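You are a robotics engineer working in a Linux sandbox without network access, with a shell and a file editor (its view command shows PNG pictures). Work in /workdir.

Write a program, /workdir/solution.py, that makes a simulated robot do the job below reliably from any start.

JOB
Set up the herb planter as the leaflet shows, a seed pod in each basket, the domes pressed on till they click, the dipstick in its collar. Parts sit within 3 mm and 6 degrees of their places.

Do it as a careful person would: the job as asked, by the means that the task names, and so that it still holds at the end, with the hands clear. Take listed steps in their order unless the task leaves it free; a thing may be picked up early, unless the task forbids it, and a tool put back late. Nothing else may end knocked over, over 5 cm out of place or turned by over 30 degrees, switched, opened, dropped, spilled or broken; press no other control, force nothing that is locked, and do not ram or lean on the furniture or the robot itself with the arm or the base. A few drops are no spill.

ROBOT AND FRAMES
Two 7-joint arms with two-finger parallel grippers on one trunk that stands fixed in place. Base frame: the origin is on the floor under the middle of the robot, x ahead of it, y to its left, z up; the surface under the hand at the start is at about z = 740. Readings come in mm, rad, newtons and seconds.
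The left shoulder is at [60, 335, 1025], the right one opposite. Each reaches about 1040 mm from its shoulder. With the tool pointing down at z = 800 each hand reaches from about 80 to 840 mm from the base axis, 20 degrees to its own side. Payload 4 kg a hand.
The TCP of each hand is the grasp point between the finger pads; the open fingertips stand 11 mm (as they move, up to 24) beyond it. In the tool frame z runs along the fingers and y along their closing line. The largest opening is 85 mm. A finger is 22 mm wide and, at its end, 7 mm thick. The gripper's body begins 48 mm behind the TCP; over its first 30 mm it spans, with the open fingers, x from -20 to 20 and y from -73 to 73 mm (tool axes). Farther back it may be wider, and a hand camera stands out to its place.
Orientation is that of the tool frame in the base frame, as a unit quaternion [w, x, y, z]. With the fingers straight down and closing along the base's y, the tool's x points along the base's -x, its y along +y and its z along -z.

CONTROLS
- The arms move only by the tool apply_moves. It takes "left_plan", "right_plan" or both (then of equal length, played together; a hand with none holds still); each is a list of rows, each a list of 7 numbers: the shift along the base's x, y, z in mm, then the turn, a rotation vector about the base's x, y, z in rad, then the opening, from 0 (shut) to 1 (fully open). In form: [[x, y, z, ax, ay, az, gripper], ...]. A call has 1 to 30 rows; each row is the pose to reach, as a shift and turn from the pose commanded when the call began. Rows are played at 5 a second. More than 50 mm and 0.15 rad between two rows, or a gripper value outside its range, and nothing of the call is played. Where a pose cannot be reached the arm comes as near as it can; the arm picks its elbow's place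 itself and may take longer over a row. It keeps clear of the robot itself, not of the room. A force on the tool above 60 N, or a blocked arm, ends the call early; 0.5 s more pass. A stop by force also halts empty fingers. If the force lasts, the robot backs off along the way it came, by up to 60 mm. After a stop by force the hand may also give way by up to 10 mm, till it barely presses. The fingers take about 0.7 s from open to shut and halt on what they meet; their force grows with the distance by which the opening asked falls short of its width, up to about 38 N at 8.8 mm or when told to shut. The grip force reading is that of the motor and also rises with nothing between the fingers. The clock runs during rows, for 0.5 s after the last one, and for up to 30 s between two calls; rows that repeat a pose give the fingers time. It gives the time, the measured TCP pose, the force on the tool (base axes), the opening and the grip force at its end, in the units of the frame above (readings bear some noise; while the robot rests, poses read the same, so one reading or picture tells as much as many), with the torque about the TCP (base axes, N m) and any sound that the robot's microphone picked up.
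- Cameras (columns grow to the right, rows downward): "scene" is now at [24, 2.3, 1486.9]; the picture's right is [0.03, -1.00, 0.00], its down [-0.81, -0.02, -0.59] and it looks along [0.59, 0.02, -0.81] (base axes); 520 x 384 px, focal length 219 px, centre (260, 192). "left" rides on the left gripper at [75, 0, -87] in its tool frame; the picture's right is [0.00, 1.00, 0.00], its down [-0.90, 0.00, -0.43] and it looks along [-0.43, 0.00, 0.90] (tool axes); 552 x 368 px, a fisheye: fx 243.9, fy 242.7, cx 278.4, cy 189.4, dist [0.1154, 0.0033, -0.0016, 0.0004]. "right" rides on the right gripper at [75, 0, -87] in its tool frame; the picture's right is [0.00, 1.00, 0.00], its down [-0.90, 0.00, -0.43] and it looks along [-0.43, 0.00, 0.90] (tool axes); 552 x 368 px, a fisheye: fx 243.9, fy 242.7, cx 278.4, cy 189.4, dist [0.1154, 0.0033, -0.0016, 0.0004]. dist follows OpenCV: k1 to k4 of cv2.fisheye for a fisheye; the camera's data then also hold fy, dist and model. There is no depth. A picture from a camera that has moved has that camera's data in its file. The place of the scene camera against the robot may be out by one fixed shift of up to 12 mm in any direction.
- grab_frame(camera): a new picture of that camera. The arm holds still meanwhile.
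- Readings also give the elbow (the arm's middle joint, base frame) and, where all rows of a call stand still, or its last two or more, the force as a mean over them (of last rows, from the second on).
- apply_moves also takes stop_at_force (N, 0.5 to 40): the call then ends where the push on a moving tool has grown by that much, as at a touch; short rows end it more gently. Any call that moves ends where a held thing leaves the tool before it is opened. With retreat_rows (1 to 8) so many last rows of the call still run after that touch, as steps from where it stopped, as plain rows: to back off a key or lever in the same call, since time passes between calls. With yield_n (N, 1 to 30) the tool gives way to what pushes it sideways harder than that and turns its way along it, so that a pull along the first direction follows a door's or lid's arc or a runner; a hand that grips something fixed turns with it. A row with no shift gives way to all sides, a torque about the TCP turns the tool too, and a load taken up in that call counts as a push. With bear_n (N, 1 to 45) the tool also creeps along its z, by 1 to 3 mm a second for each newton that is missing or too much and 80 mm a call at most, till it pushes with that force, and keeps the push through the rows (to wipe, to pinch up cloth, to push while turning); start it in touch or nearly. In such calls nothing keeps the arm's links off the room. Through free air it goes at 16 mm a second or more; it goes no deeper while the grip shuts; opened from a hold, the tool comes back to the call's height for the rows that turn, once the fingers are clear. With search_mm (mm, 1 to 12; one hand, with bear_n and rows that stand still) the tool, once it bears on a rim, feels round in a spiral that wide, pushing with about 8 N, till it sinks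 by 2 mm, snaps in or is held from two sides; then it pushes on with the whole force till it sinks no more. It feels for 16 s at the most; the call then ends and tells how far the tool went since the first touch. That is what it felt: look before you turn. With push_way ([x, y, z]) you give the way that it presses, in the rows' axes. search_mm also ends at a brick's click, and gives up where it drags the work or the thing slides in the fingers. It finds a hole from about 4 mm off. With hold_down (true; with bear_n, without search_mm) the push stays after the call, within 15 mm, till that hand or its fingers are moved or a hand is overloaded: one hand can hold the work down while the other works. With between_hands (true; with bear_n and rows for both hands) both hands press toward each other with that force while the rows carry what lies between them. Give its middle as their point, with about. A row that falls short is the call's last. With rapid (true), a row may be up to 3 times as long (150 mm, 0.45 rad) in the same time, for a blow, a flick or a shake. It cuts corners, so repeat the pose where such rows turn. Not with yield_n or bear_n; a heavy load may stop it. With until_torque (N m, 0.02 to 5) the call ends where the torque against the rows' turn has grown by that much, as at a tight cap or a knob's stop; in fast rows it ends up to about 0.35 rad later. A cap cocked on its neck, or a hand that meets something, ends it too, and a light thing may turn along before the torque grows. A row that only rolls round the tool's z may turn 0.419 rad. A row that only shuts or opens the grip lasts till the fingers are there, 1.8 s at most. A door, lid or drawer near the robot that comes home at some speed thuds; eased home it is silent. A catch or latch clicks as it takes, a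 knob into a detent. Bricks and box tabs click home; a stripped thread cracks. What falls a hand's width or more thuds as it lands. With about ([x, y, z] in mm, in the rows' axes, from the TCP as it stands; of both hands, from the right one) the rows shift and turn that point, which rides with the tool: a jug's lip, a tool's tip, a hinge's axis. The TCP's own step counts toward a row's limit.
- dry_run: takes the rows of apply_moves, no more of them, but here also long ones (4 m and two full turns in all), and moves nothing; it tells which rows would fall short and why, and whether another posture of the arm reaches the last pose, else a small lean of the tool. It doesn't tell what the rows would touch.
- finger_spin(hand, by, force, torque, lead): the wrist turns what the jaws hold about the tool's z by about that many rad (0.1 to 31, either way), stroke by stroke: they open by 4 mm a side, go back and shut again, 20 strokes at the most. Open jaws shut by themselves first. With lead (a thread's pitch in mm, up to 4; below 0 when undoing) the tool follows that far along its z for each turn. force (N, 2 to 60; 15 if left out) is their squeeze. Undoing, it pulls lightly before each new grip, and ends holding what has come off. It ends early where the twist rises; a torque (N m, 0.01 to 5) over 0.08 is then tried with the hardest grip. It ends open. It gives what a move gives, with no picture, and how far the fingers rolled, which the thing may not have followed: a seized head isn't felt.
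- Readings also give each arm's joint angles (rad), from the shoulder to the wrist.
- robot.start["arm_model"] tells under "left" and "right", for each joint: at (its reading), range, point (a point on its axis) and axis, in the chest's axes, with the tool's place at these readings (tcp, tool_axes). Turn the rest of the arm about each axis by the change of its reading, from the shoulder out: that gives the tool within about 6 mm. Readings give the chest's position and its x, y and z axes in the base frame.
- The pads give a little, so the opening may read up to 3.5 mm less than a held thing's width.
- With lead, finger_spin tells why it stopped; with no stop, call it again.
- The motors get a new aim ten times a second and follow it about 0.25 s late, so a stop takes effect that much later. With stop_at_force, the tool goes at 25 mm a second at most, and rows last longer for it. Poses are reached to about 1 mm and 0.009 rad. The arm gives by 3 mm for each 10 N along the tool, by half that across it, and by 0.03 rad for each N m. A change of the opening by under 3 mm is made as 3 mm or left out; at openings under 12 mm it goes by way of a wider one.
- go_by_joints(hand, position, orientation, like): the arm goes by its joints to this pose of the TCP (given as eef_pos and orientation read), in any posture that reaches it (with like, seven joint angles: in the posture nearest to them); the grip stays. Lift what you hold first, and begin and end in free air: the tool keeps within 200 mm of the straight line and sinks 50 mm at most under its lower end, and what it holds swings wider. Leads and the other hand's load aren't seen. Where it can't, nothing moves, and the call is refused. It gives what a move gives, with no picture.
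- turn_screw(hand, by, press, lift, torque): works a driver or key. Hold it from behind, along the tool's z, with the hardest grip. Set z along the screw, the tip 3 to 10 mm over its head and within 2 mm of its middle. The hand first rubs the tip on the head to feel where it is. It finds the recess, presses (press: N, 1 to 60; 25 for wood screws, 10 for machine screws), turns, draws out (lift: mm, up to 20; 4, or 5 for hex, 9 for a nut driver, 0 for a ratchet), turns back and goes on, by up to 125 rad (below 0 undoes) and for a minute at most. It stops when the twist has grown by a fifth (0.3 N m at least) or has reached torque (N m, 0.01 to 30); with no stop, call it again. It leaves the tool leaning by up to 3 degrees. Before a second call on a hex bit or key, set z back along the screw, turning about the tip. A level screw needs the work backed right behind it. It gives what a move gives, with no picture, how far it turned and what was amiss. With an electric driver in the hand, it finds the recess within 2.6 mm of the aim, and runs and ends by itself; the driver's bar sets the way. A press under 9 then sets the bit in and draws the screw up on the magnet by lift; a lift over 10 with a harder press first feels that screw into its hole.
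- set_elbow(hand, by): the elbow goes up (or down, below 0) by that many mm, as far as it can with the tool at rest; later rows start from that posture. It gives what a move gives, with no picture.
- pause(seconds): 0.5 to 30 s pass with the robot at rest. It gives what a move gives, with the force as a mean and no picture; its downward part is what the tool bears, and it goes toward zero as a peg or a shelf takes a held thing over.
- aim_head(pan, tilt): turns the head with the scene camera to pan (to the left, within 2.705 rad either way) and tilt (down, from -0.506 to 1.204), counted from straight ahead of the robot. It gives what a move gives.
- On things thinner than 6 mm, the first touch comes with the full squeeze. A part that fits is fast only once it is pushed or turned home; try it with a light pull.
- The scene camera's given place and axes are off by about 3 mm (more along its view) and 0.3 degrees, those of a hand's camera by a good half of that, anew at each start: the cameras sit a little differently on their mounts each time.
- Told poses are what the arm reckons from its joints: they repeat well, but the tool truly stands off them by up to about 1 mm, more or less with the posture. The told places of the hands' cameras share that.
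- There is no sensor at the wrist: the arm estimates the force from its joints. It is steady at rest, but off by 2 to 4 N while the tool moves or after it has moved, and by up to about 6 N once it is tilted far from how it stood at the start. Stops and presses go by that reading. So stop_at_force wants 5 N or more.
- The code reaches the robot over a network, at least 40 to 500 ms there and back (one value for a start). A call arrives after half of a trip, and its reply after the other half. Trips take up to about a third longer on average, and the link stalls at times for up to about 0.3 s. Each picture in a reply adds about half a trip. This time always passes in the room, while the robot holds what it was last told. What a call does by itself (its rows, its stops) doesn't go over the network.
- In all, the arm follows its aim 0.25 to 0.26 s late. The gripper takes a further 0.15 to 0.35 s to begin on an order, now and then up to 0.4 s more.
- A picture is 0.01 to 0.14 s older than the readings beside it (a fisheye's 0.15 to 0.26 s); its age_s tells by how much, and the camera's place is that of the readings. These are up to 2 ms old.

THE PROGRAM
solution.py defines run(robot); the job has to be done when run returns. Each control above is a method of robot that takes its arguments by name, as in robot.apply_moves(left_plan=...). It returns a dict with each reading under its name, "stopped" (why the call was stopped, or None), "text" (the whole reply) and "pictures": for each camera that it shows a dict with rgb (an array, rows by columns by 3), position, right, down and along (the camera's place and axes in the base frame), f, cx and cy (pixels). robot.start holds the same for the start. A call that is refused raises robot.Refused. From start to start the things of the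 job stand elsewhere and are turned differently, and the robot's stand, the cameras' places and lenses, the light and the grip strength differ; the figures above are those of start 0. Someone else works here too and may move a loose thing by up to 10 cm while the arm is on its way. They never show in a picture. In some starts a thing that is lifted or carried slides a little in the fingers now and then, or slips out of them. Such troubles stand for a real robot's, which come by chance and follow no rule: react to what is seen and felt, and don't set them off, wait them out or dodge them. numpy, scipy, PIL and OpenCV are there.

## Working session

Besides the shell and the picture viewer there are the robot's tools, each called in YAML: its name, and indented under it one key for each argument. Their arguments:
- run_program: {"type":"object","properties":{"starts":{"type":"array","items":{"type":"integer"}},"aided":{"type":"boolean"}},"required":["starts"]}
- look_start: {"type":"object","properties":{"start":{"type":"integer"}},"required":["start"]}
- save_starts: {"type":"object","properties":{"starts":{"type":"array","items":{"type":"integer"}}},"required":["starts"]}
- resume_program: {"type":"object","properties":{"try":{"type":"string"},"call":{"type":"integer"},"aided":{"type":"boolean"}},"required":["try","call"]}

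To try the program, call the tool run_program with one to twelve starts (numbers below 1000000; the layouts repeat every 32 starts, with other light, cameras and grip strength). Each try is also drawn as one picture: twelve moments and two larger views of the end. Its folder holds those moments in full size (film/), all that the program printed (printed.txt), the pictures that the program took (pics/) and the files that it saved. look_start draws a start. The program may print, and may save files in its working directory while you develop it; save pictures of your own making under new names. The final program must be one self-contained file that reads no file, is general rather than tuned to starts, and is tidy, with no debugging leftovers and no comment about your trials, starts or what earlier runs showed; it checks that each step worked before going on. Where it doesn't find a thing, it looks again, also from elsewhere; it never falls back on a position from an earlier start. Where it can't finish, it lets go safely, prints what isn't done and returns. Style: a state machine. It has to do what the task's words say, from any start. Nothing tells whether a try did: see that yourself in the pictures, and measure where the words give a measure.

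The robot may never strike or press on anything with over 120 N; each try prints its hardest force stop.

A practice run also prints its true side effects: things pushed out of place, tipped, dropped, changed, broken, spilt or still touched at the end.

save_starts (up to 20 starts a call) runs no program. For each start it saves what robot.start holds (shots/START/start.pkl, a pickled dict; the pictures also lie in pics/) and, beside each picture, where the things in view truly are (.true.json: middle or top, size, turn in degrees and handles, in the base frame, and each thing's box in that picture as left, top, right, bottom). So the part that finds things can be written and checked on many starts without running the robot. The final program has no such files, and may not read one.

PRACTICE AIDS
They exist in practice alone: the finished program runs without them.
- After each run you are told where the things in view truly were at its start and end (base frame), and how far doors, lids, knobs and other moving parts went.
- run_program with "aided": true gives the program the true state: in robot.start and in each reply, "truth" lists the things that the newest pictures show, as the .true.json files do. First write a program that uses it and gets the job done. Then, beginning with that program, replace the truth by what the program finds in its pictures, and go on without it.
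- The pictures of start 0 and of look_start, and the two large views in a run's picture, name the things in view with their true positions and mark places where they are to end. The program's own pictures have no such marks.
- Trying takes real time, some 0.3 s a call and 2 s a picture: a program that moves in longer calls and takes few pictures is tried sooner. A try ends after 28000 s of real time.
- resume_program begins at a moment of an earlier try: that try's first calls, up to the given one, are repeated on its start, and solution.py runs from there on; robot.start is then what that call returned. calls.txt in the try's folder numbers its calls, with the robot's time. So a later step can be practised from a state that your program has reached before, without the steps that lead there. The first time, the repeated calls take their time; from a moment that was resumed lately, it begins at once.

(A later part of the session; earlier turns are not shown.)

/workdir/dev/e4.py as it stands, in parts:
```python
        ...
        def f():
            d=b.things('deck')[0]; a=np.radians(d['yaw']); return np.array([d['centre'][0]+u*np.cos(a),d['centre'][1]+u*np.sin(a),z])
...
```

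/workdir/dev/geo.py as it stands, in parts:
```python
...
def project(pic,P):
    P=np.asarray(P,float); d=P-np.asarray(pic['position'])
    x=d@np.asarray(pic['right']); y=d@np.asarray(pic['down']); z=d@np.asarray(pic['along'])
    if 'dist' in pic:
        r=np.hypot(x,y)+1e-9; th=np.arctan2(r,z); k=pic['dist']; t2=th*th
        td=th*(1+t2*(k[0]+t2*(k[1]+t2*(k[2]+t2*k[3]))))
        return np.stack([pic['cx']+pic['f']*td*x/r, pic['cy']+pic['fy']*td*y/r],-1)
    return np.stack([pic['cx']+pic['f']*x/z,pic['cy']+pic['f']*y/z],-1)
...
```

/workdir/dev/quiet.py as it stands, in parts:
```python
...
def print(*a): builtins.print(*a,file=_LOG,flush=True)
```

```bash
cd /workdir; ls; ls dev runs; wc -l dev/*.py; cat dev/geo.py dev/lib0.py
```

```text
dev
pics
runs
shots
solution.py
start0
tab.py
dev:
e1.py
e2.py
e3.py
e4.py
e4base.py
geo.py
lib0.py
quiet.py
tr.py

runs:
002_start1
003_start0
004_start0
005_start0
006_start1
006_start2
006_start3
006_start4
006_start5
006_start6
007_start10
007_start11
007_start12
007_start13
007_start14
007_start15
007_start35
007_start37
007_start38
007_start7
007_start8
007_start9
008_start1
008_start11
008_start12
008_start15
008_start35
008_start6
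   19 dev/e1.py
   26 dev/e2.py
  148 dev/e3.py
   59 dev/e4.py
   98 dev/e4base.py
   23 dev/geo.py
   47 dev/lib0.py
    3 dev/quiet.py
   12 dev/tr.py
  435 total
import numpy as np, cv2, pickle, json
def project(pic,P):
    P=np.asarray(P,float); d=P-np.asarray(pic['position'])
    x=d@np.asarray(pic['right']); y=d@np.asarray(pic['down']); z=d@np.asarray(pic['along'])
    if 'dist' in pic:
        r=np.hypot(x,y)+1e-9; th=np.arctan2(r,z); k=pic['dist']; t2=th*th
        td=th*(1+t2*(k[0]+t2*(k[1]+t2*(k[2]+t2*k[3]))))
        return np.stack([pic['cx']+pic['f']*td*x/r, pic['cy']+pic['fy']*td*y/r],-1)
    return np.stack([pic['cx']+pic['f']*x/z,pic['cy']+pic['f']*y/z],-1)
def rect(pic,o,u,v,ur,vr,s):
    U,V=np.meshgrid(np.arange(ur[0],ur[1],1/s),np.arange(vr[0],vr[1],1/s))
    P=np.array(o,float)+U[...,None]*np.array(u,float)+V[...,None]*np.array(v,float)
    q=project(pic,P).astype(np.float32)
    return cv2.remap(pic['rgb'][...,::-1].copy(),q[...,0],q[...,1],cv2.INTER_CUBIC)
def grid(im,ur,vr,s,step=10):
    im=im.copy()
    for a in range(int(np.ceil(ur[0]/step))*step,int(ur[1]),step):
        for b in range(int(np.ceil(vr[0]/step))*step,int(vr[1]),step):
            cv2.drawMarker(im,(int((a-ur[0])*s),int((b-vr[0])*s)),(0,255,255),cv2.MARKER_CROSS,5)
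        cv2.putText(im,str(a),(int((a-ur[0])*s)-8,12),0,.4,(255,0,0))
    for b in range(int(np.ceil(vr[0]/step))*step,int(vr[1]),step): cv2.putText(im,str(b),(0,int((b-vr[0])*s)+4),0,.4,(255,0,0))
    return im
def load(f): return pickle.load(open(f,'rb'))[0]
import numpy as np, cv2, pickle, time
from scipy.spatial.transform import Rotation as Rot
R0=np.diag([-1.,1.,-1.])
def rz(a): return Rot.from_rotvec([0,0,a]).as_matrix()
def ry(a): return Rot.from_rotvec([0,a,0]).as_matrix()
def rx(a): return Rot.from_rotvec([a,0,0]).as_matrix()
def q2R(q): return Rot.from_quat([q[1],q[2],q[3],q[0]]).as_matrix()
KNOWN=set(['stopped', 'text', 'clock','chest position', 'chest axes', 'head pan, tilt', 'truth', 'pictures']+[h+'_'+k for h in ('left','right') for k in ('eef_pos','orientation','ft_force','moment','gripper_width','finger_force','joint angles','elbow')])
RF=np.diag([1.,-1.,-1.])
def tool(head,tilt,flip=True): return rz(np.radians(head))@ry(-np.radians(tilt))@(RF if flip else R0)
class B:
    def __init__(s,robot):
        s.r=robot; s.last=robot.start; s.n=0
        s.p={h:np.array(s.last[h+'_eef_pos'],float) for h in('left','right')}
        s.R={h:q2R(s.last[h+'_orientation']) for h in('left','right')}
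        s.g={h:min(1,s.last[h+'_gripper_width']/85) for h in('left','right')}
    def move(s,h,p=None,R=None,g=None,step=45,hold=0,**kw):
        p=s.p[h] if p is None else np.array(p,float); R=s.R[h] if R is None else R
        g=s.g[h] if g is None else g/85
        d=p-s.p[h]; w=Rot.from_matrix(R@s.R[h].T).as_rotvec()
        n=int(max(1,np.ceil(np.linalg.norm(d)/step),np.ceil(np.linalg.norm(w)/0.14)))
        rows=[[*(d*k/n),*(w*k/n),g] for k in range(1,n+1)]
        rows+= [rows[-1]]*hold
        rows=[[float(v) for v in r] for r in rows]
        r=s.r.apply_moves(**{h+'_plan':rows},**kw); s.last=r
        s.g[h]=g
        if r['stopped'] or kw:
            s.p[h]=np.array(r[h+'_eef_pos'],float); s.R[h]=q2R(r[h+'_orientation'])
        else:
            s.p[h]=p; s.R[h]=R
            e=np.array(r[h+'_eef_pos'])-p
            if np.linalg.norm(e)>2.5 and np.linalg.norm(r[h+'_ft_force'])<4:
                print('  rebase',e, r['text'].split('head pan')[-1]); s.p[h]=np.array(r[h+'_eef_pos'],float); s.R[h]=q2R(r[h+'_orientation'])
        extra={k:v for k,v in r.items() if k not in KNOWN and 'allow a turn' not in k}
        if extra: print('  extra',extra)
        print('move',h,np.round(p,1),'->',r[h+'_eef_pos'],'F',r[h+'_ft_force'],'w',r[h+'_gripper_width'],r[h+'_finger_force'],'t',r['clock'],r['stopped'],list(r['pictures']))
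        return r
    def shot(s,c,name):
        r=s.r.grab_frame(camera=c); pic=r['pictures'][c]
        pickle.dump((pic,r.get('truth')),open(name+'.pkl','wb'))
        cv2.imwrite(name+'.png',pic['rgb'][...,::-1]); return pic
    def truth(s,name=None):
        t=s.r.grab_frame(camera='scene')['truth']
        return [x for x in t if name is None or name in x['name']]
    def flip(s,h):
        sg=1 if h=='left' else -1
        s.move(h,R=rz(sg*np.pi/2)@R0); s.move(h,R=RF)
```

```bash
cd /workdir; cat dev/e4base.py dev/e4.py dev/quiet.py dev/tr.py
```

```text
SH={'left':np.array([60,335,1025.]),'right':np.array([60,-335,1025.])}
def ext(w): return 24-57.15*(1-np.sqrt(1-((w/2-5)/57.15)**2))
def hand_pts(w):
    e=ext(w); P=[]
    for sy in(-1,1):
        for x in(-11,0,11):
            for dz,th in((0,0),(0,7),(8,11),(20,14),(37,18),(50,27),(20,0),(37,0)): P.append((x,sy*(w/2+th),e-dz))
        for x in(-20,20):
            for y in(0,25,50,73): P+= [(x,sy*y,-48),(x,sy*y,-78)]
    for x in(-40,40):
        for y in(-40,0,40): P+=[(x,y,-85),(x,y,-130)]
    return np.array(P,float)
def clearance(p,R,w,obs):
    P=p+hand_pts(w)@R.T; c=40
    for o in obs:
        d=P[:,:2]-o['c']
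        if 'yaw' in o:
            a=o['yaw']; u=np.abs(d@[np.cos(a),np.sin(a)])-150; v=np.abs(d@[-np.sin(a),np.cos(a)])-48
            h=np.hypot(np.maximum(u,0),np.maximum(v,0))+np.minimum(np.maximum(u,v),0)
        else: h=np.linalg.norm(d,axis=1)-o['r']
        dz=P[:,2]-o['top']
        c=min(c,np.min(np.where(dz>0,np.hypot(np.maximum(h,0),dz),np.maximum(h,dz))))
    return c
def armcost(h,p,R):
    W=p-310*R[:,2]-SH[h]; d=np.linalg.norm(W)
    if d>715 or d<290: return 100+abs(d-500)/10
    u=W/d; up=np.array([0,0,1.])-u*u[2]; up/=np.linalg.norm(up)
    a=(420**2+d*d-314**2)/(2*d); E=u*a+up*np.sqrt(420**2-a*a); f=(W-E)/314
    bend=np.degrees(np.arccos(f@R[:,2]))
    return max(0,25-bend)/5+max(0,d-680)/10+max(0,340-d)/15
def wrap(a): return (a+180)%360-180
SPEC={'basket':dict(z=44,w=47,open=66,shut=43,dep=15),'pod':dict(z=53,w=28,open=48,shut=25,dep=13),'dome':dict(z=19,w=43,open=62,shut=40,dep=13),'deck':dict(z=28,w=26,open=46,shut=15,dep=17),'water':dict(z=85,w=22,open=44,shut=16,dep=15)}
class P(B):
    def __init__(s,r):
        super().__init__(r); s.head={'left':180.,'right':-180.}; s.head['left']=-180.; s.head['right']=180.; s.tilt={'left':0,'right':0}; s.known={}
    def go(s,h,p,head=None,tilt=None,g=None,**kw):
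        head=s.head[h] if head is None else head; tilt=s.tilt[h] if tilt is None else tilt
        p=np.array(p,float)
        for it in range(3):
            n=int(abs(head-s.head[h])//100)+1
            p0=s.p[h].copy(); h0=s.head[h]; t0=s.tilt[h]
            for k in range(1,n+1):
                R=tool(h0+(head-h0)*k/n,t0+(tilt-t0)*k/n)
                r=s.move(h,p0+(p-p0)*k/n,R,g,**kw)
            s.head[h]=head; s.tilt[h]=tilt
            if kw or np.linalg.norm(s.p[h]-p)<.01: break
        for t in s.last['truth']:
            if t['tilt']>20: continue
            old=[o for o in s.known.get('all',[]) if o['name']==t['name']]
            if old and min(np.linalg.norm(np.array(o['centre'])-t['centre']) for o in old)>3 and min(np.linalg.norm(np.array(t['centre'][:2])-s.p[k][:2]) for k in s.p)>20: print('SHIFT',t['name'],t['centre'],t['yaw'],'tcp',np.round(p),'t',s.last['clock'])
        s.known['all']=s.last['truth']
        return r
    def things(s,name): return [t for t in s.last['truth'] if name in t['name']]
    def near(s,name,p): return min(s.things(name),key=lambda t:np.linalg.norm(np.array(t['centre'])[:len(p)]-p))
    def obs(s,skip):
        o=[]
        for t in s.last['truth']:
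            c=np.array(t['centre'][:2])
            if t is skip or 'leaflet' in t['name']: continue
            if 'tank' in t['name']: o.append(dict(c=c,yaw=np.radians(t['yaw']),top=810))
            elif 'deck' in t['name']: o+= [dict(c=c,yaw=np.radians(t['yaw']),top=t['foot_top_z'][1]-20),dict(c=c,r=13,top=t['foot_top_z'][1])]
            elif np.linalg.norm(c-skip['centre'][:2])>10: o.append(dict(c=c,r=t['size'][0]/2,top=t['foot_top_z'][1]))
        return o
    def choose(s,h,c,sp,obs,heads=None,tilt=30,w=None):
        best=None; rad=np.degrees(np.arctan2(c[1]-SH[h][1],c[0]-60)); sg=-1 if h=='left' else 1
        for hd in (heads if heads is not None else np.arange(-130,131,10)):
            R=tool(hd,tilt); p=c-R[:,2]*sp['dep']
            cl=clearance(p,R,w or sp['open'],obs)
            k=armcost(h,p,R)+armcost(h,np.array([p[0],p[1],930]),R)+max(0,15-cl)+max(0,4-cl)*10+abs(hd-rad-sg*35)/40
            if best is None or k<best[0]: best=(k,hd,cl)
        print('choose',h,np.round(c),best); return best
    def inhand(s,h,name,tag):
        t=s.near(name,s.p[h]); R=q2R(s.last[h+'_orientation'])
        d=np.array(t['centre'])-s.last[h+'_eef_pos']
        print('INHAND',name,tag,np.round(rz(-np.radians(s.head[h]))@d,1),'tilt',t['tilt'],'yaw',round(wrap(t['yaw']-s.head[h])),'w',s.last[h+'_gripper_width'],'t',s.last['clock'],'J',s.last[h+'_joint angles'])
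        return t
    def park(s,h):
        sg=1 if h=='left' else -1
        s.go(h,[480,sg*480,1000],head=-sg*30,tilt=10)

META=[]
def look(b,h,tag):
    r=b.r.grab_frame(camera=h); p=r['pictures'][h]
    META.append(dict(tag=tag,hand=h,pos=list(p['position']),truth=r['truth'],all=b.last['truth'],tcp=b.last[h+'_eef_pos'],q=b.last[h+'_orientation'],w=b.last[h+'_gripper_width']))
    pickle.dump(META,open('meta.pkl','wb'))
def refresh(b):
    b.r.grab_frame(camera='scene'); b.move('left')
def survey(b,tag):
    for h,sg in(('left',1),('right',-1)):
        for x,y in((420,380),(690,380),(690,110),(420,110)):
            b.go(h,[x-31,sg*y,980],0,25,g=85); look(b,h,tag)
        b.park(h)
def home(b):
    for h,sg in(('left',1),('right',-1)):
        R=tool(-sg*30,10); q=Rot.from_matrix(R).as_quat()
        r=b.r.go_by_joints(hand=h,position=[480,sg*480,1000],orientation=[q[3],q[0],q[1],q[2]],like=[0,.4,0,1.6,0,1.,0]); b.last=r
        print(r['text']); b.p[h]=np.array(r[h+'_eef_pos']); b.R[h]=q2R(r[h+'_orientation']); b.head[h]=-sg*30; b.tilt[h]=10
    b.r.aim_head(pan=0,tilt=0.9)
def run(robot):
    b=P(robot); home(b); refresh(b); survey(b,'survey'); refresh(b)
    try: r=robot.dry_run(left_plan=[[100,0,0,0,0,0,1],[900,0,0,0,0,1.,1]]); print(r)
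    except Exception as e: print(e)
    print(robot.dry_run(left_plan=[[100,0,0,0,0,0,1],[100,-300,0,0,0,1.,1]]))
    def cycle(name,t,goal):
        sp=dict(SPEC[name]); c=np.array([*t['centre'][:2],t['foot_top_z'][0]+sp['z']],float)
        h='left' if c[1]>(0 if name!='deck' else b.things('tank')[0]['centre'][1]) else 'right'
        o='left' if h=='right' else 'right'
        if abs(b.p[o][1])<470 or b.p[o][2]<990: b.park(o)
        for it in range(3):
            heads=None if name!='deck' else [wrap(t['yaw']+90) if abs(wrap(t['yaw']+90))<90 else wrap(t['yaw']-90)]
            far=max(np.linalg.norm(c[:2]-SH[h][:2]),np.linalg.norm(goal()[:2]-SH[h][:2]))
            tl=30 if name in('deck','dome') else float(np.clip((far-640)/5.5,5,30))
            k,hd,cl=b.choose(h,c,sp,b.obs(t),heads,tilt=tl)
            R=tool(hd,tl); p=c-R[:,2]*sp['dep']
            b.go(h,[p[0],p[1],900],hd,tl,g=sp['open'])
            b.go(h,[p[0],p[1],max(855,p[2]+45)]); look(b,h,'hover_'+name)
            b.go(h,[p[0],p[1],t['foot_top_z'][1]+36]); look(b,h,'low_'+name); refresh(b)
            t=b.near(name,c[:2])
            if np.linalg.norm(c[:2]-t['centre'][:2])>2:
                print('MOVED',name,c,t); b.go(h,[p[0],p[1],900],hold=5); t=b.near(name,c[:2]); c[:2]=t['centre'][:2]; continue
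            b.go(h,p); break
        b.move(h,g=sp['shut'],hold=2); b.inhand(h,name,'grip')
        zc=960 if name=='water' else 920
        b.go(h,[p[0],p[1],zc]); b.inhand(h,name,'lift')
        g=goal(); gc=np.array([g[0],g[1],g[2]+sp['z']])
        heads=None
        if name=='deck':
            ty=b.things('tank')[0]['yaw']; dy=t['yaw']-hd
            heads=[x for x in (wrap(ty-dy),wrap(ty-dy+180))]
        k,hd,cl=b.choose(h,gc+[0,0,{'basket':14,'pod':16}.get(name,0)],sp,b.obs(dict(centre=gc,name='')),heads,tilt=tl,w=sp['w']+12)
        R=tool(hd,tl); p=gc-R[:,2]*sp['dep']
        if name=='deck':
            b.go(h,np.array([p[0],p[1],zc])-rz(np.radians(hd))@[115,0,0],hd); look(b,h,'before_tank'); refresh(b)
        b.go(h,[p[0],p[1],zc],hd); t=b.inhand(h,name,'carry')
        if b.last[h+'_gripper_width']<sp['w']-2.5 or t['centre'][2]<830:
            print('DROPPED',name,t); b.r.pause(seconds=2); survey(b,'dropped'); refresh(b); return False
        g=goal(); gc=np.array([g[0],g[1],g[2]+sp['z']]); 
        p=np.array([*(b.p[h][:2]+gc[:2]-t['centre'][:2]),p[2]])
        pre={'deck':18,'basket':52,'pod':59,'water':82,'dome':28}[name]
        b.go(h,p+[0,0,pre]); b.inhand(h,name,'pre'); look(b,h,'pre_'+name)
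        r=b.go(h,p+[0,0,{'deck':-1,'basket':8,'pod':16,'water':5,'dome':-1}[name]],stop_at_force=7); look(b,h,'down_'+name)
        r=b.move(h,g=sp['w']+12,hold=1); 
        b.go(h,b.p[h]+[0,0,55]); look(b,h,'after_'+name); refresh(b); t=b.near(name,gc); print('PLACED',name,np.round(np.array(t['centre'][:2])-g[:2],1),t['foot_top_z'],t['tilt'])
        b.go(h,[*b.p[h][:2],920]); return True
    def slot(u,z):
        def f():
            d=b.things('deck')[0]; a=np.radians(d['yaw']); return np.array([d['centre'][0]+u*np.cos(a),d['centre'][1]+u*np.sin(a),z])
        return f
    def loose(name):
        return [t for t in b.things(name) if t['foot_top_z'][0]<747 and t['tilt']<5]
    if not cycle('deck',b.things('deck')[0],lambda:np.array([*b.things('tank')[0]['centre'][:2],801.])): return
    for name,z in(('basket',773),('pod',777),('water',762),('dome',819)):
        for u in ((-113,113,-50,50) if name!='water' else (0,)):
            l=loose(name)
            if not l: print('NONE',name); continue
            cycle(name,min(l,key=lambda t:np.linalg.norm(t['centre'][:2]-slot(u,z)()[:2])),slot(u,z))
    b.park('left'); b.park('right')
import builtins
_LOG=open('log.txt','w')
def print(*a): builtins.print(*a,file=_LOG,flush=True)
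import re,numpy as np,sys
np.set_printoptions(suppress=True)
for d in sys.argv[1:]:
    prev=None; print('==',d)
    for l in open(d+'/log.txt'):
        if re.match('SHIFT|MOVED|DROP|NONE',l): print(l[:220].strip())
        m=re.match(r'INHAND (\w+) (\w+) \[(.*?)\] tilt (\d+) yaw (\S+) w (\S+) t (\S+)',l)
        if not m: continue
        v=np.array([float(x) for x in m[3].split()]+[float(m[4]),float(m[5])])
        if m[2] not in('grip','down') and (np.abs(v-prev)[:3].max()>1.9 or abs(v[3]-prev[3])>1 or abs((v[4]-prev[4]+180)%360-180)>2): print(m[1],m[2],prev,v,m[6],m[7])
        prev=v
    print([l.split()[1] for l in open(d+'/log.txt') if re.match('PRESS .*snap',l)])
```

```bash
cd /workdir; cat > dev/data.py <<'E'
import pickle,json,glob,numpy as np,cv2,os
def readpic(f):
    j=json.load(open(f[:-4]+'.json')); j['rgb']=cv2.imread(f)[...,::-1].copy(); j['file']=f; return j
def load(run):
    M=pickle.load(open(run+'/meta.pkl','rb'))
    fs=sorted(f for f in glob.glob(run+'/pics/*.png') if 'scene' not in f)
    js=[json.load(open(f[:-4]+'.json')) for f in fs]
    k=0; out=[]
    for m in M:
        while k<len(fs) and np.abs(np.array(js[k]['position'])-m['pos']).max()>.2: k+=1
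        if k==len(fs): break
        m['file']=fs[k]; k+=1; out.append(m)
    return out
RUNS=sorted(glob.glob('/workdir/runs/008_*'))
E
cd dev; python -c "
from data import *
for r in RUNS:
    M=load(r); print(r,len(M))
m=M[0]; print(m['all']); print(json.load(open(m['file'][:-4]+'.json')))
ims=[]
for r in RUNS[:4]:
    M=load(r); ims.append(np.hstack([cv2.imread(M[i]['file']) for i in (1,2,6)]))
cv2.imwrite('/tmp/a.png',np.vstack(ims))
"; ls ../runs/008_start1 ../runs/008_start1/pics | head -40
```

```text
/workdir/runs/008_start1 81
/workdir/runs/008_start11 74
/workdir/runs/008_start12 81
/workdir/runs/008_start15 81
/workdir/runs/008_start35 79
/workdir/runs/008_start6 86
[{'name': 'planter tank', 'centre': [600.0, -78.0, 775.0], 'size': [300.0, 96.0, 70.0], 'yaw': -95.0, 'tilt': 0, 'foot_top_z': [740.0, 810.0]}, {'name': 'planter deck', 'centre': [735.0, -94.0, 758.0], 'size': [300.0, 96.0, 36.0], 'yaw': -90.0, 'tilt': 0, 'foot_top_z': [740.0, 776.0]}, {'name': 'net basket', 'centre': [461.0, 100.0, 767.0], 'size': [49.0, 47.0, 55.0], 'yaw': -147.0, 'tilt': 0, 'foot_top_z': [740.0, 795.0]}, {'name': 'peat seed pod', 'centre': [444.0, -43.0, 772.0], 'size': [28.0, 28.0, 64.0], 'yaw': 130.0, 'tilt': 0, 'foot_top_z': [740.0, 804.0]}, {'name': 'net basket', 'centre': [700.0, 132.0, 767.0], 'size': [49.0, 47.0, 55.0], 'yaw': 84.0, 'tilt': 0, 'foot_top_z': [740.0, 795.0]}, {'name': 'peat seed pod', 'centre': [421.0, 214.0, 772.0], 'size': [28.0, 28.0, 64.0], 'yaw': 112.0, 'tilt': 0, 'foot_top_z': [740.0, 804.0]}, {'name': 'net basket', 'centre': [635.0, -294.0, 767.0], 'size': [49.0, 47.0, 55.0], 'yaw': 117.0, 'tilt': 0, 'foot_top_z': [740.0, 795.0]}, {'name': 'peat seed pod', 'centre': [461.0, -504.0, 772.0], 'size': [28.0, 28.0, 64.0], 'yaw': -21.0, 'tilt': 0, 'foot_top_z':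 [740.0, 804.0]}, {'name': 'net basket', 'centre': [436.0, -118.0, 767.0], 'size': [49.0, 47.0, 55.0], 'yaw': 48.0, 'tilt': 0, 'foot_top_z': [740.0, 795.0]}, {'name': 'peat seed pod', 'centre': [564.0, -267.0, 772.0], 'size': [28.0, 28.0, 64.0], 'yaw': 94.0, 'tilt': 0, 'foot_top_z': [740.0, 804.0]}, {'name': 'water dipstick', 'centre': [649.0, -453.0, 790.0], 'size': [22.0, 22.0, 91.0], 'yaw': -118.0, 'tilt': 0, 'foot_top_z': [745.0, 836.0]}, {'name': 'seedling dome', 'centre': [585.0, 234.0, 758.0], 'size': [45.0, 43.0, 37.0], 'yaw': 17.0, 'tilt': 0, 'foot_top_z': [740.0, 777.0]}, {'name': 'seedling dome', 'centre': [897.0, 217.0, 758.0], 'size': [45.0, 43.0, 37.0], 'yaw': 161.0, 'tilt': 0, 'foot_top_z': [740.0, 777.0]}, {'name': 'seedling dome', 'centre': [555.0, -369.0, 758.0], 'size': [45.0, 43.0, 37.0], 'yaw': -15.0, 'tilt': 0, 'foot_top_z': [740.0, 777.0]}, {'name': 'seedling dome', 'centre': [461.0, -266.0, 758.0], 'size': [45.0, 43.0, 37.0], 'yaw': -4.0, 'tilt': 0, 'foot_top_z': [740.0, 777.0]}, {'name': 'dipstick holder', 'centre': [649.0, -453.0, 765.0], 'size': [56.0, 56.0, 50.0], 'yaw': -118.0, 'tilt': 0, 'foot_top_z': [740.0, 790.0]}]
{'position': [420.3, 379.3, 1091.3], 'right': [0.0044, -1.0, -0.0031], 'down': [-1.0, -0.0044, 0.0075], 'along': [-0.0075, 0.0031, -1.0], 'f': 243.9, 'cx': 278.4, 'cy': 189.4, 'fy': 242.7, 'dist': [0.1154, 0.0033, -0.0016, 0.0004], 'model': 'fisheye', 'age_s': 0.244}
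../runs/008_start1:
calls.txt
film
film.png
log.txt
meta.pkl
pics
printed.txt
solution.py

../runs/008_start1/pics:
000_left.json
000_left.png
000_right.json
000_right.png
000_scene.json
000_scene.png
006_scene.json
006_scene.png
009_left.json
009_left.png
012_left.json
012_left.png
014_left.json
014_left.png
017_left.json
017_left.png
020_right.json
020_right.png
023_right.json
023_right.png
025_right.json
025_right.png
027_right.json
027_right.png
030_scene.json
030_scene.png
039_right.json
039_right.png
041_right.json
```

View /tmp/a.png

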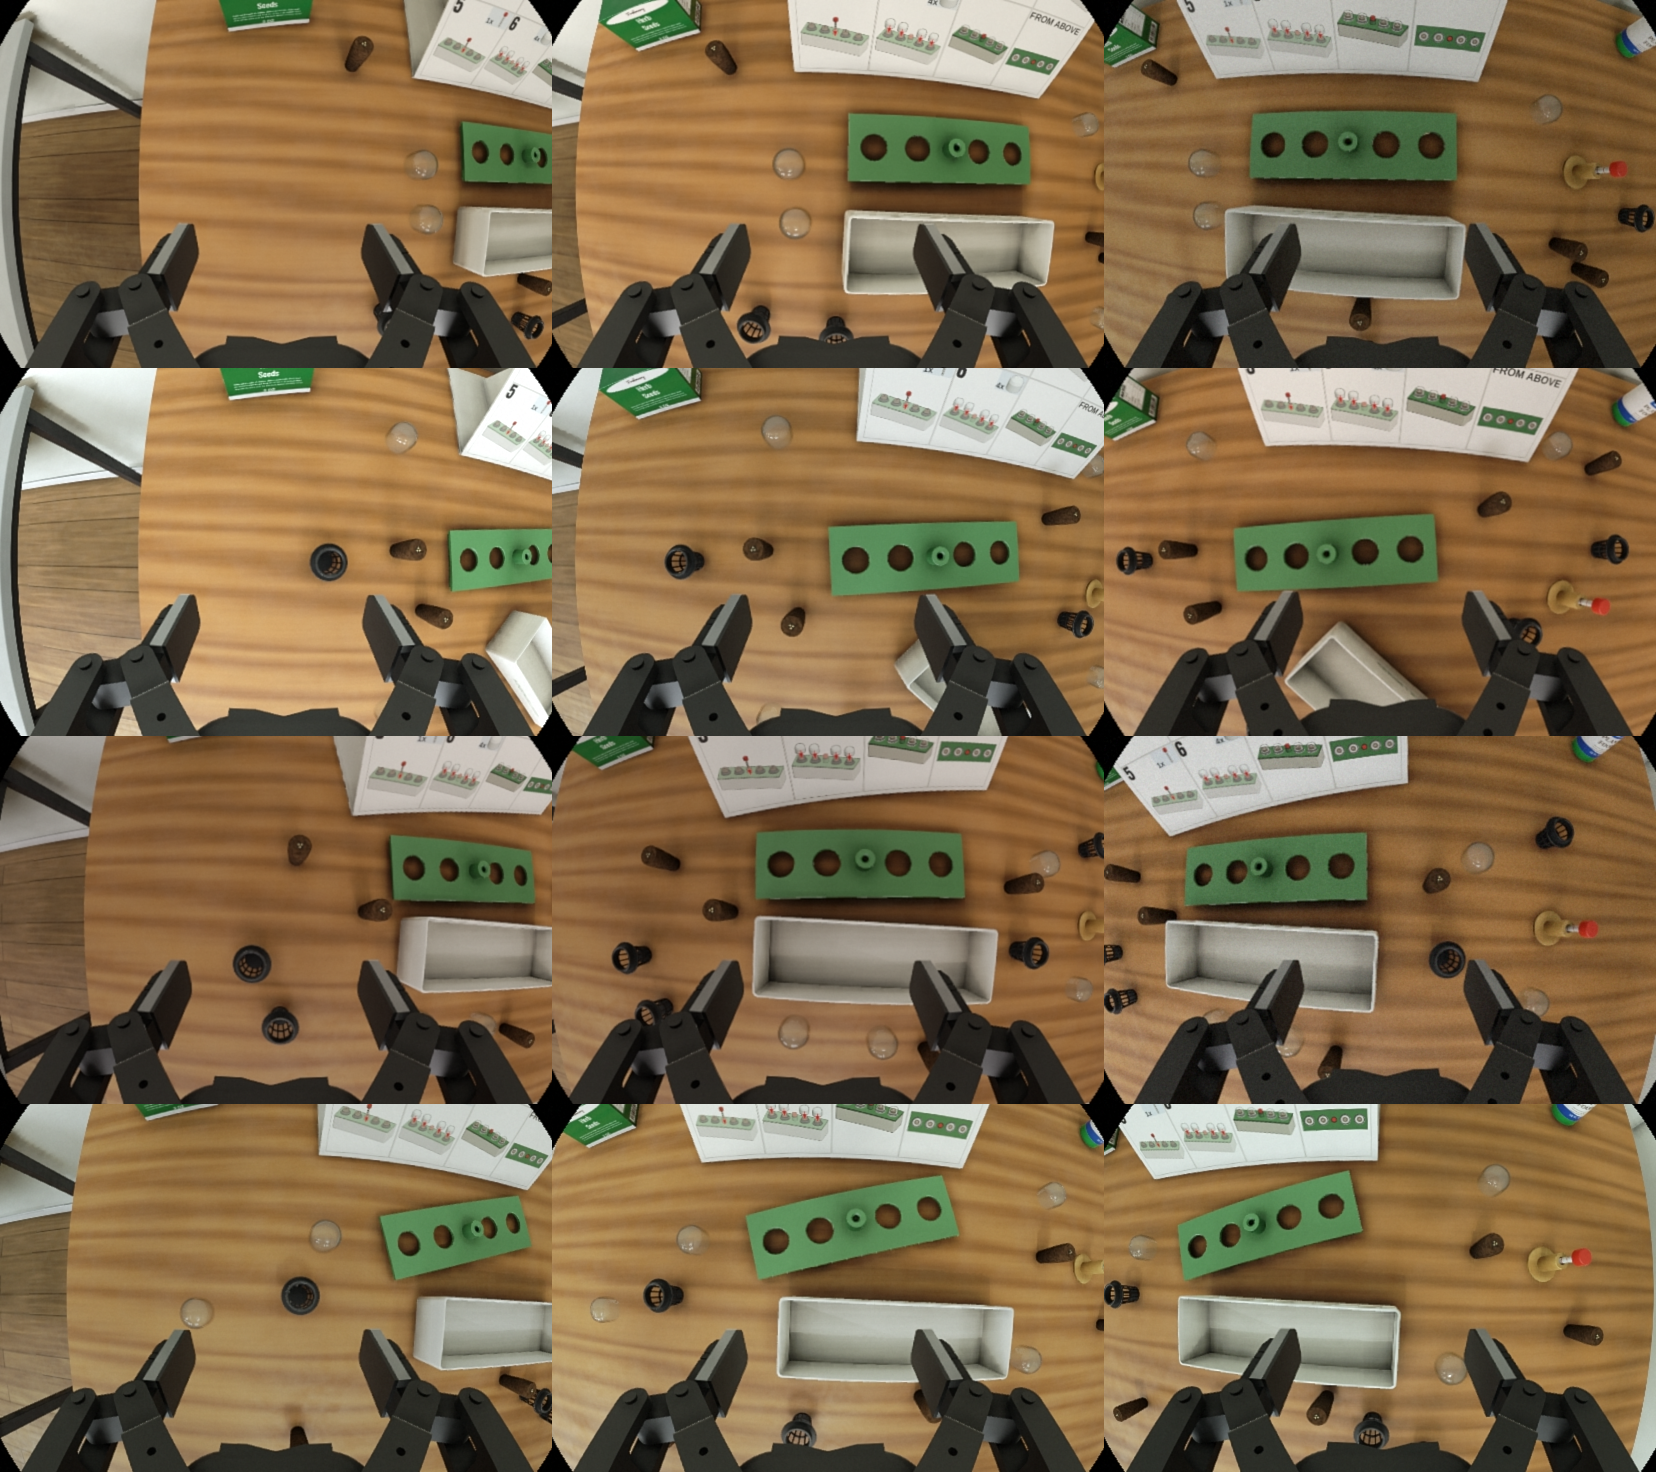

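```bash
cd /workdir/dev; cat > sheet.py <<'E'
from data import *
import sys
def sheet(items,out,cols=3,crop=None,s=1):
    ims=[]
    for m in items:
        im=cv2.imread(m['file']) if isinstance(m,dict) else m
        if crop: im=im[crop[1]:crop[3],crop[0]:crop[2]]
        if s!=1: im=cv2.resize(im,None,fx=s,fy=s,interpolation=cv2.INTER_CUBIC)
        im=im.copy()
        if isinstance(m,dict): cv2.putText(im,m['tag']+' '+m['file'].split('start')[1].replace('/pics/',':')[:-4],(4,14),0,.45,(0,255,255))
        ims.append(im)
    while len(ims)%cols: ims.append(ims[0]*0)
    cv2.imwrite(out,np.vstack([np.hstack(ims[i:i+cols]) for i in range(0,len(ims),cols)]))
E
python -c "
from sheet import *
M=load(RUNS[0]); seen=[];it=[]
for m in M:
    if m['tag'] not in seen and not m['tag'].startswith('hover') and m['tag']!='survey': seen.append(m['tag']); it.append(m)
sheet(it,'/tmp/a.png',4,(80,20,480,368))
"
```

```text
(no output)
```

View /tmp/a.png

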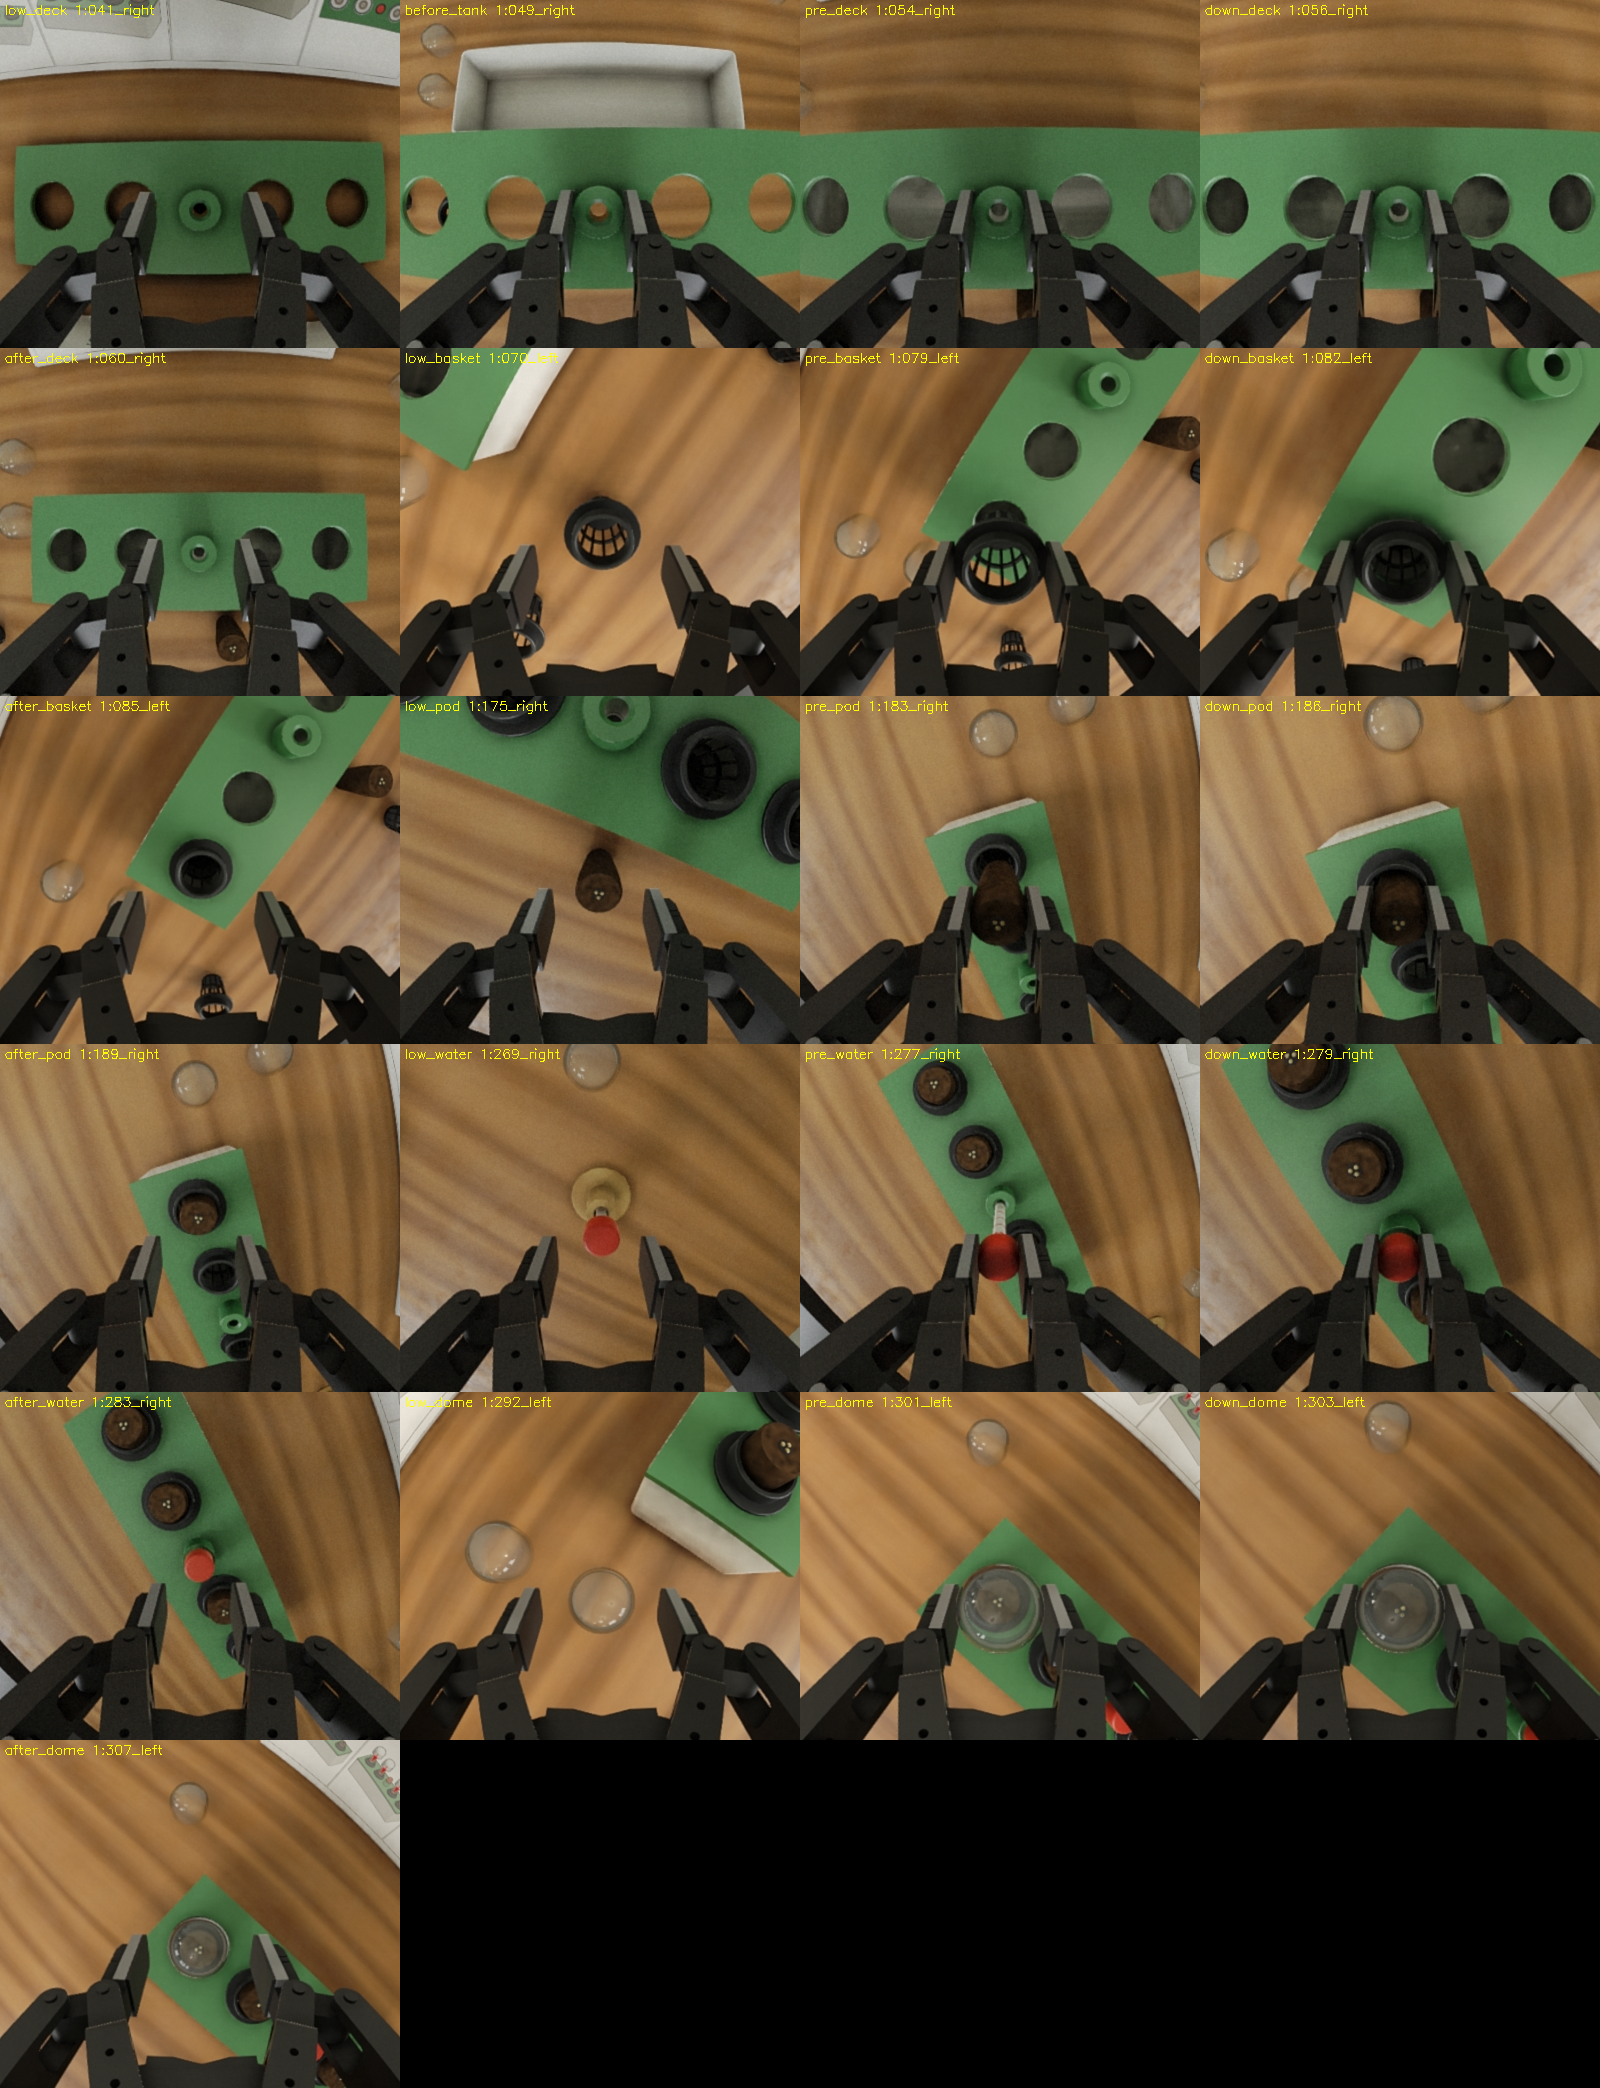

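```bash
cd /workdir/dev; cat > c1.py <<'E'
from data import *; from geo import *
np.set_printoptions(suppress=True,precision=2,linewidth=200)
for r in RUNS:
  M=load(r)
  for hand in('left','right'):
    S={}
    for m in M:
        if m['tag']!='survey' or m['hand']!=hand: continue
        p=readpic(m['file']); im=cv2.GaussianBlur(p['rgb'].astype(np.float32),(0,0),1)
        def at(P,k):
            q=project(p,P)
            if 60<q[0]<490 and 20<q[1]<215 or 220<q[0]<340 and 20<q[1]<320: S.setdefault(k,[]).append(im[int(q[1]+.5),int(q[0]+.5)])
        for t in m['all']:
            c=np.array(t['centre']); n=t['name']; a=np.radians(t['yaw']); u=np.array([np.cos(a),np.sin(a),0]); v=np.array([-u[1],u[0],0])
            if 'pod' in n: at(c,'pod')
            if 'basket' in n: at(c+[0,0,18]+20*u,'basket'); at(c+[0,0,18]-20*u,'basket')
            if 'dome' in n: at(c,'dome'); at(c+40*u-[0,0,18],'wood');at(c-40*u-[0,0,18],'wood')
            if 'deck' in n: at(c+35*v+80*u,'deck')
            if 'tank' in n: at(c+47*v+[0,0,35],'tank');at(c-[0,0,32],'floor')
            if 'water' in n: at(c+[0,0,44],'red')
            if 'holder' in n: at(c+22*u-[0,0,20],'holder')
    print(r[-7:],hand,' '.join(k+str(np.median(v,0).astype(int)) for k,v in sorted(S.items())))
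E
python c1.py; python -c "
from sheet import *
it=[]
for r in RUNS[3:]:
  M=load(r); it+=[max([m for m in M if m['tag']==t],key=lambda m:cv2.imread(m['file']).mean()) for t in('low_dome','pre_dome','pre_water')]
sheet(it,'/tmp/a.png',3)
"
```

```text
Traceback (most recent call last):
  File "/workdir/dev/c1.py", line 4, in <module>
    M=load(r)
  File "/workdir/dev/geo.py", line 23, in load
    def load(f): return pickle.load(open(f,'rb'))[0]
                                    ~~~~^^^^^^^^
IsADirectoryError: [Errno 21] Is a directory: '/workdir/runs/008_start1'
```

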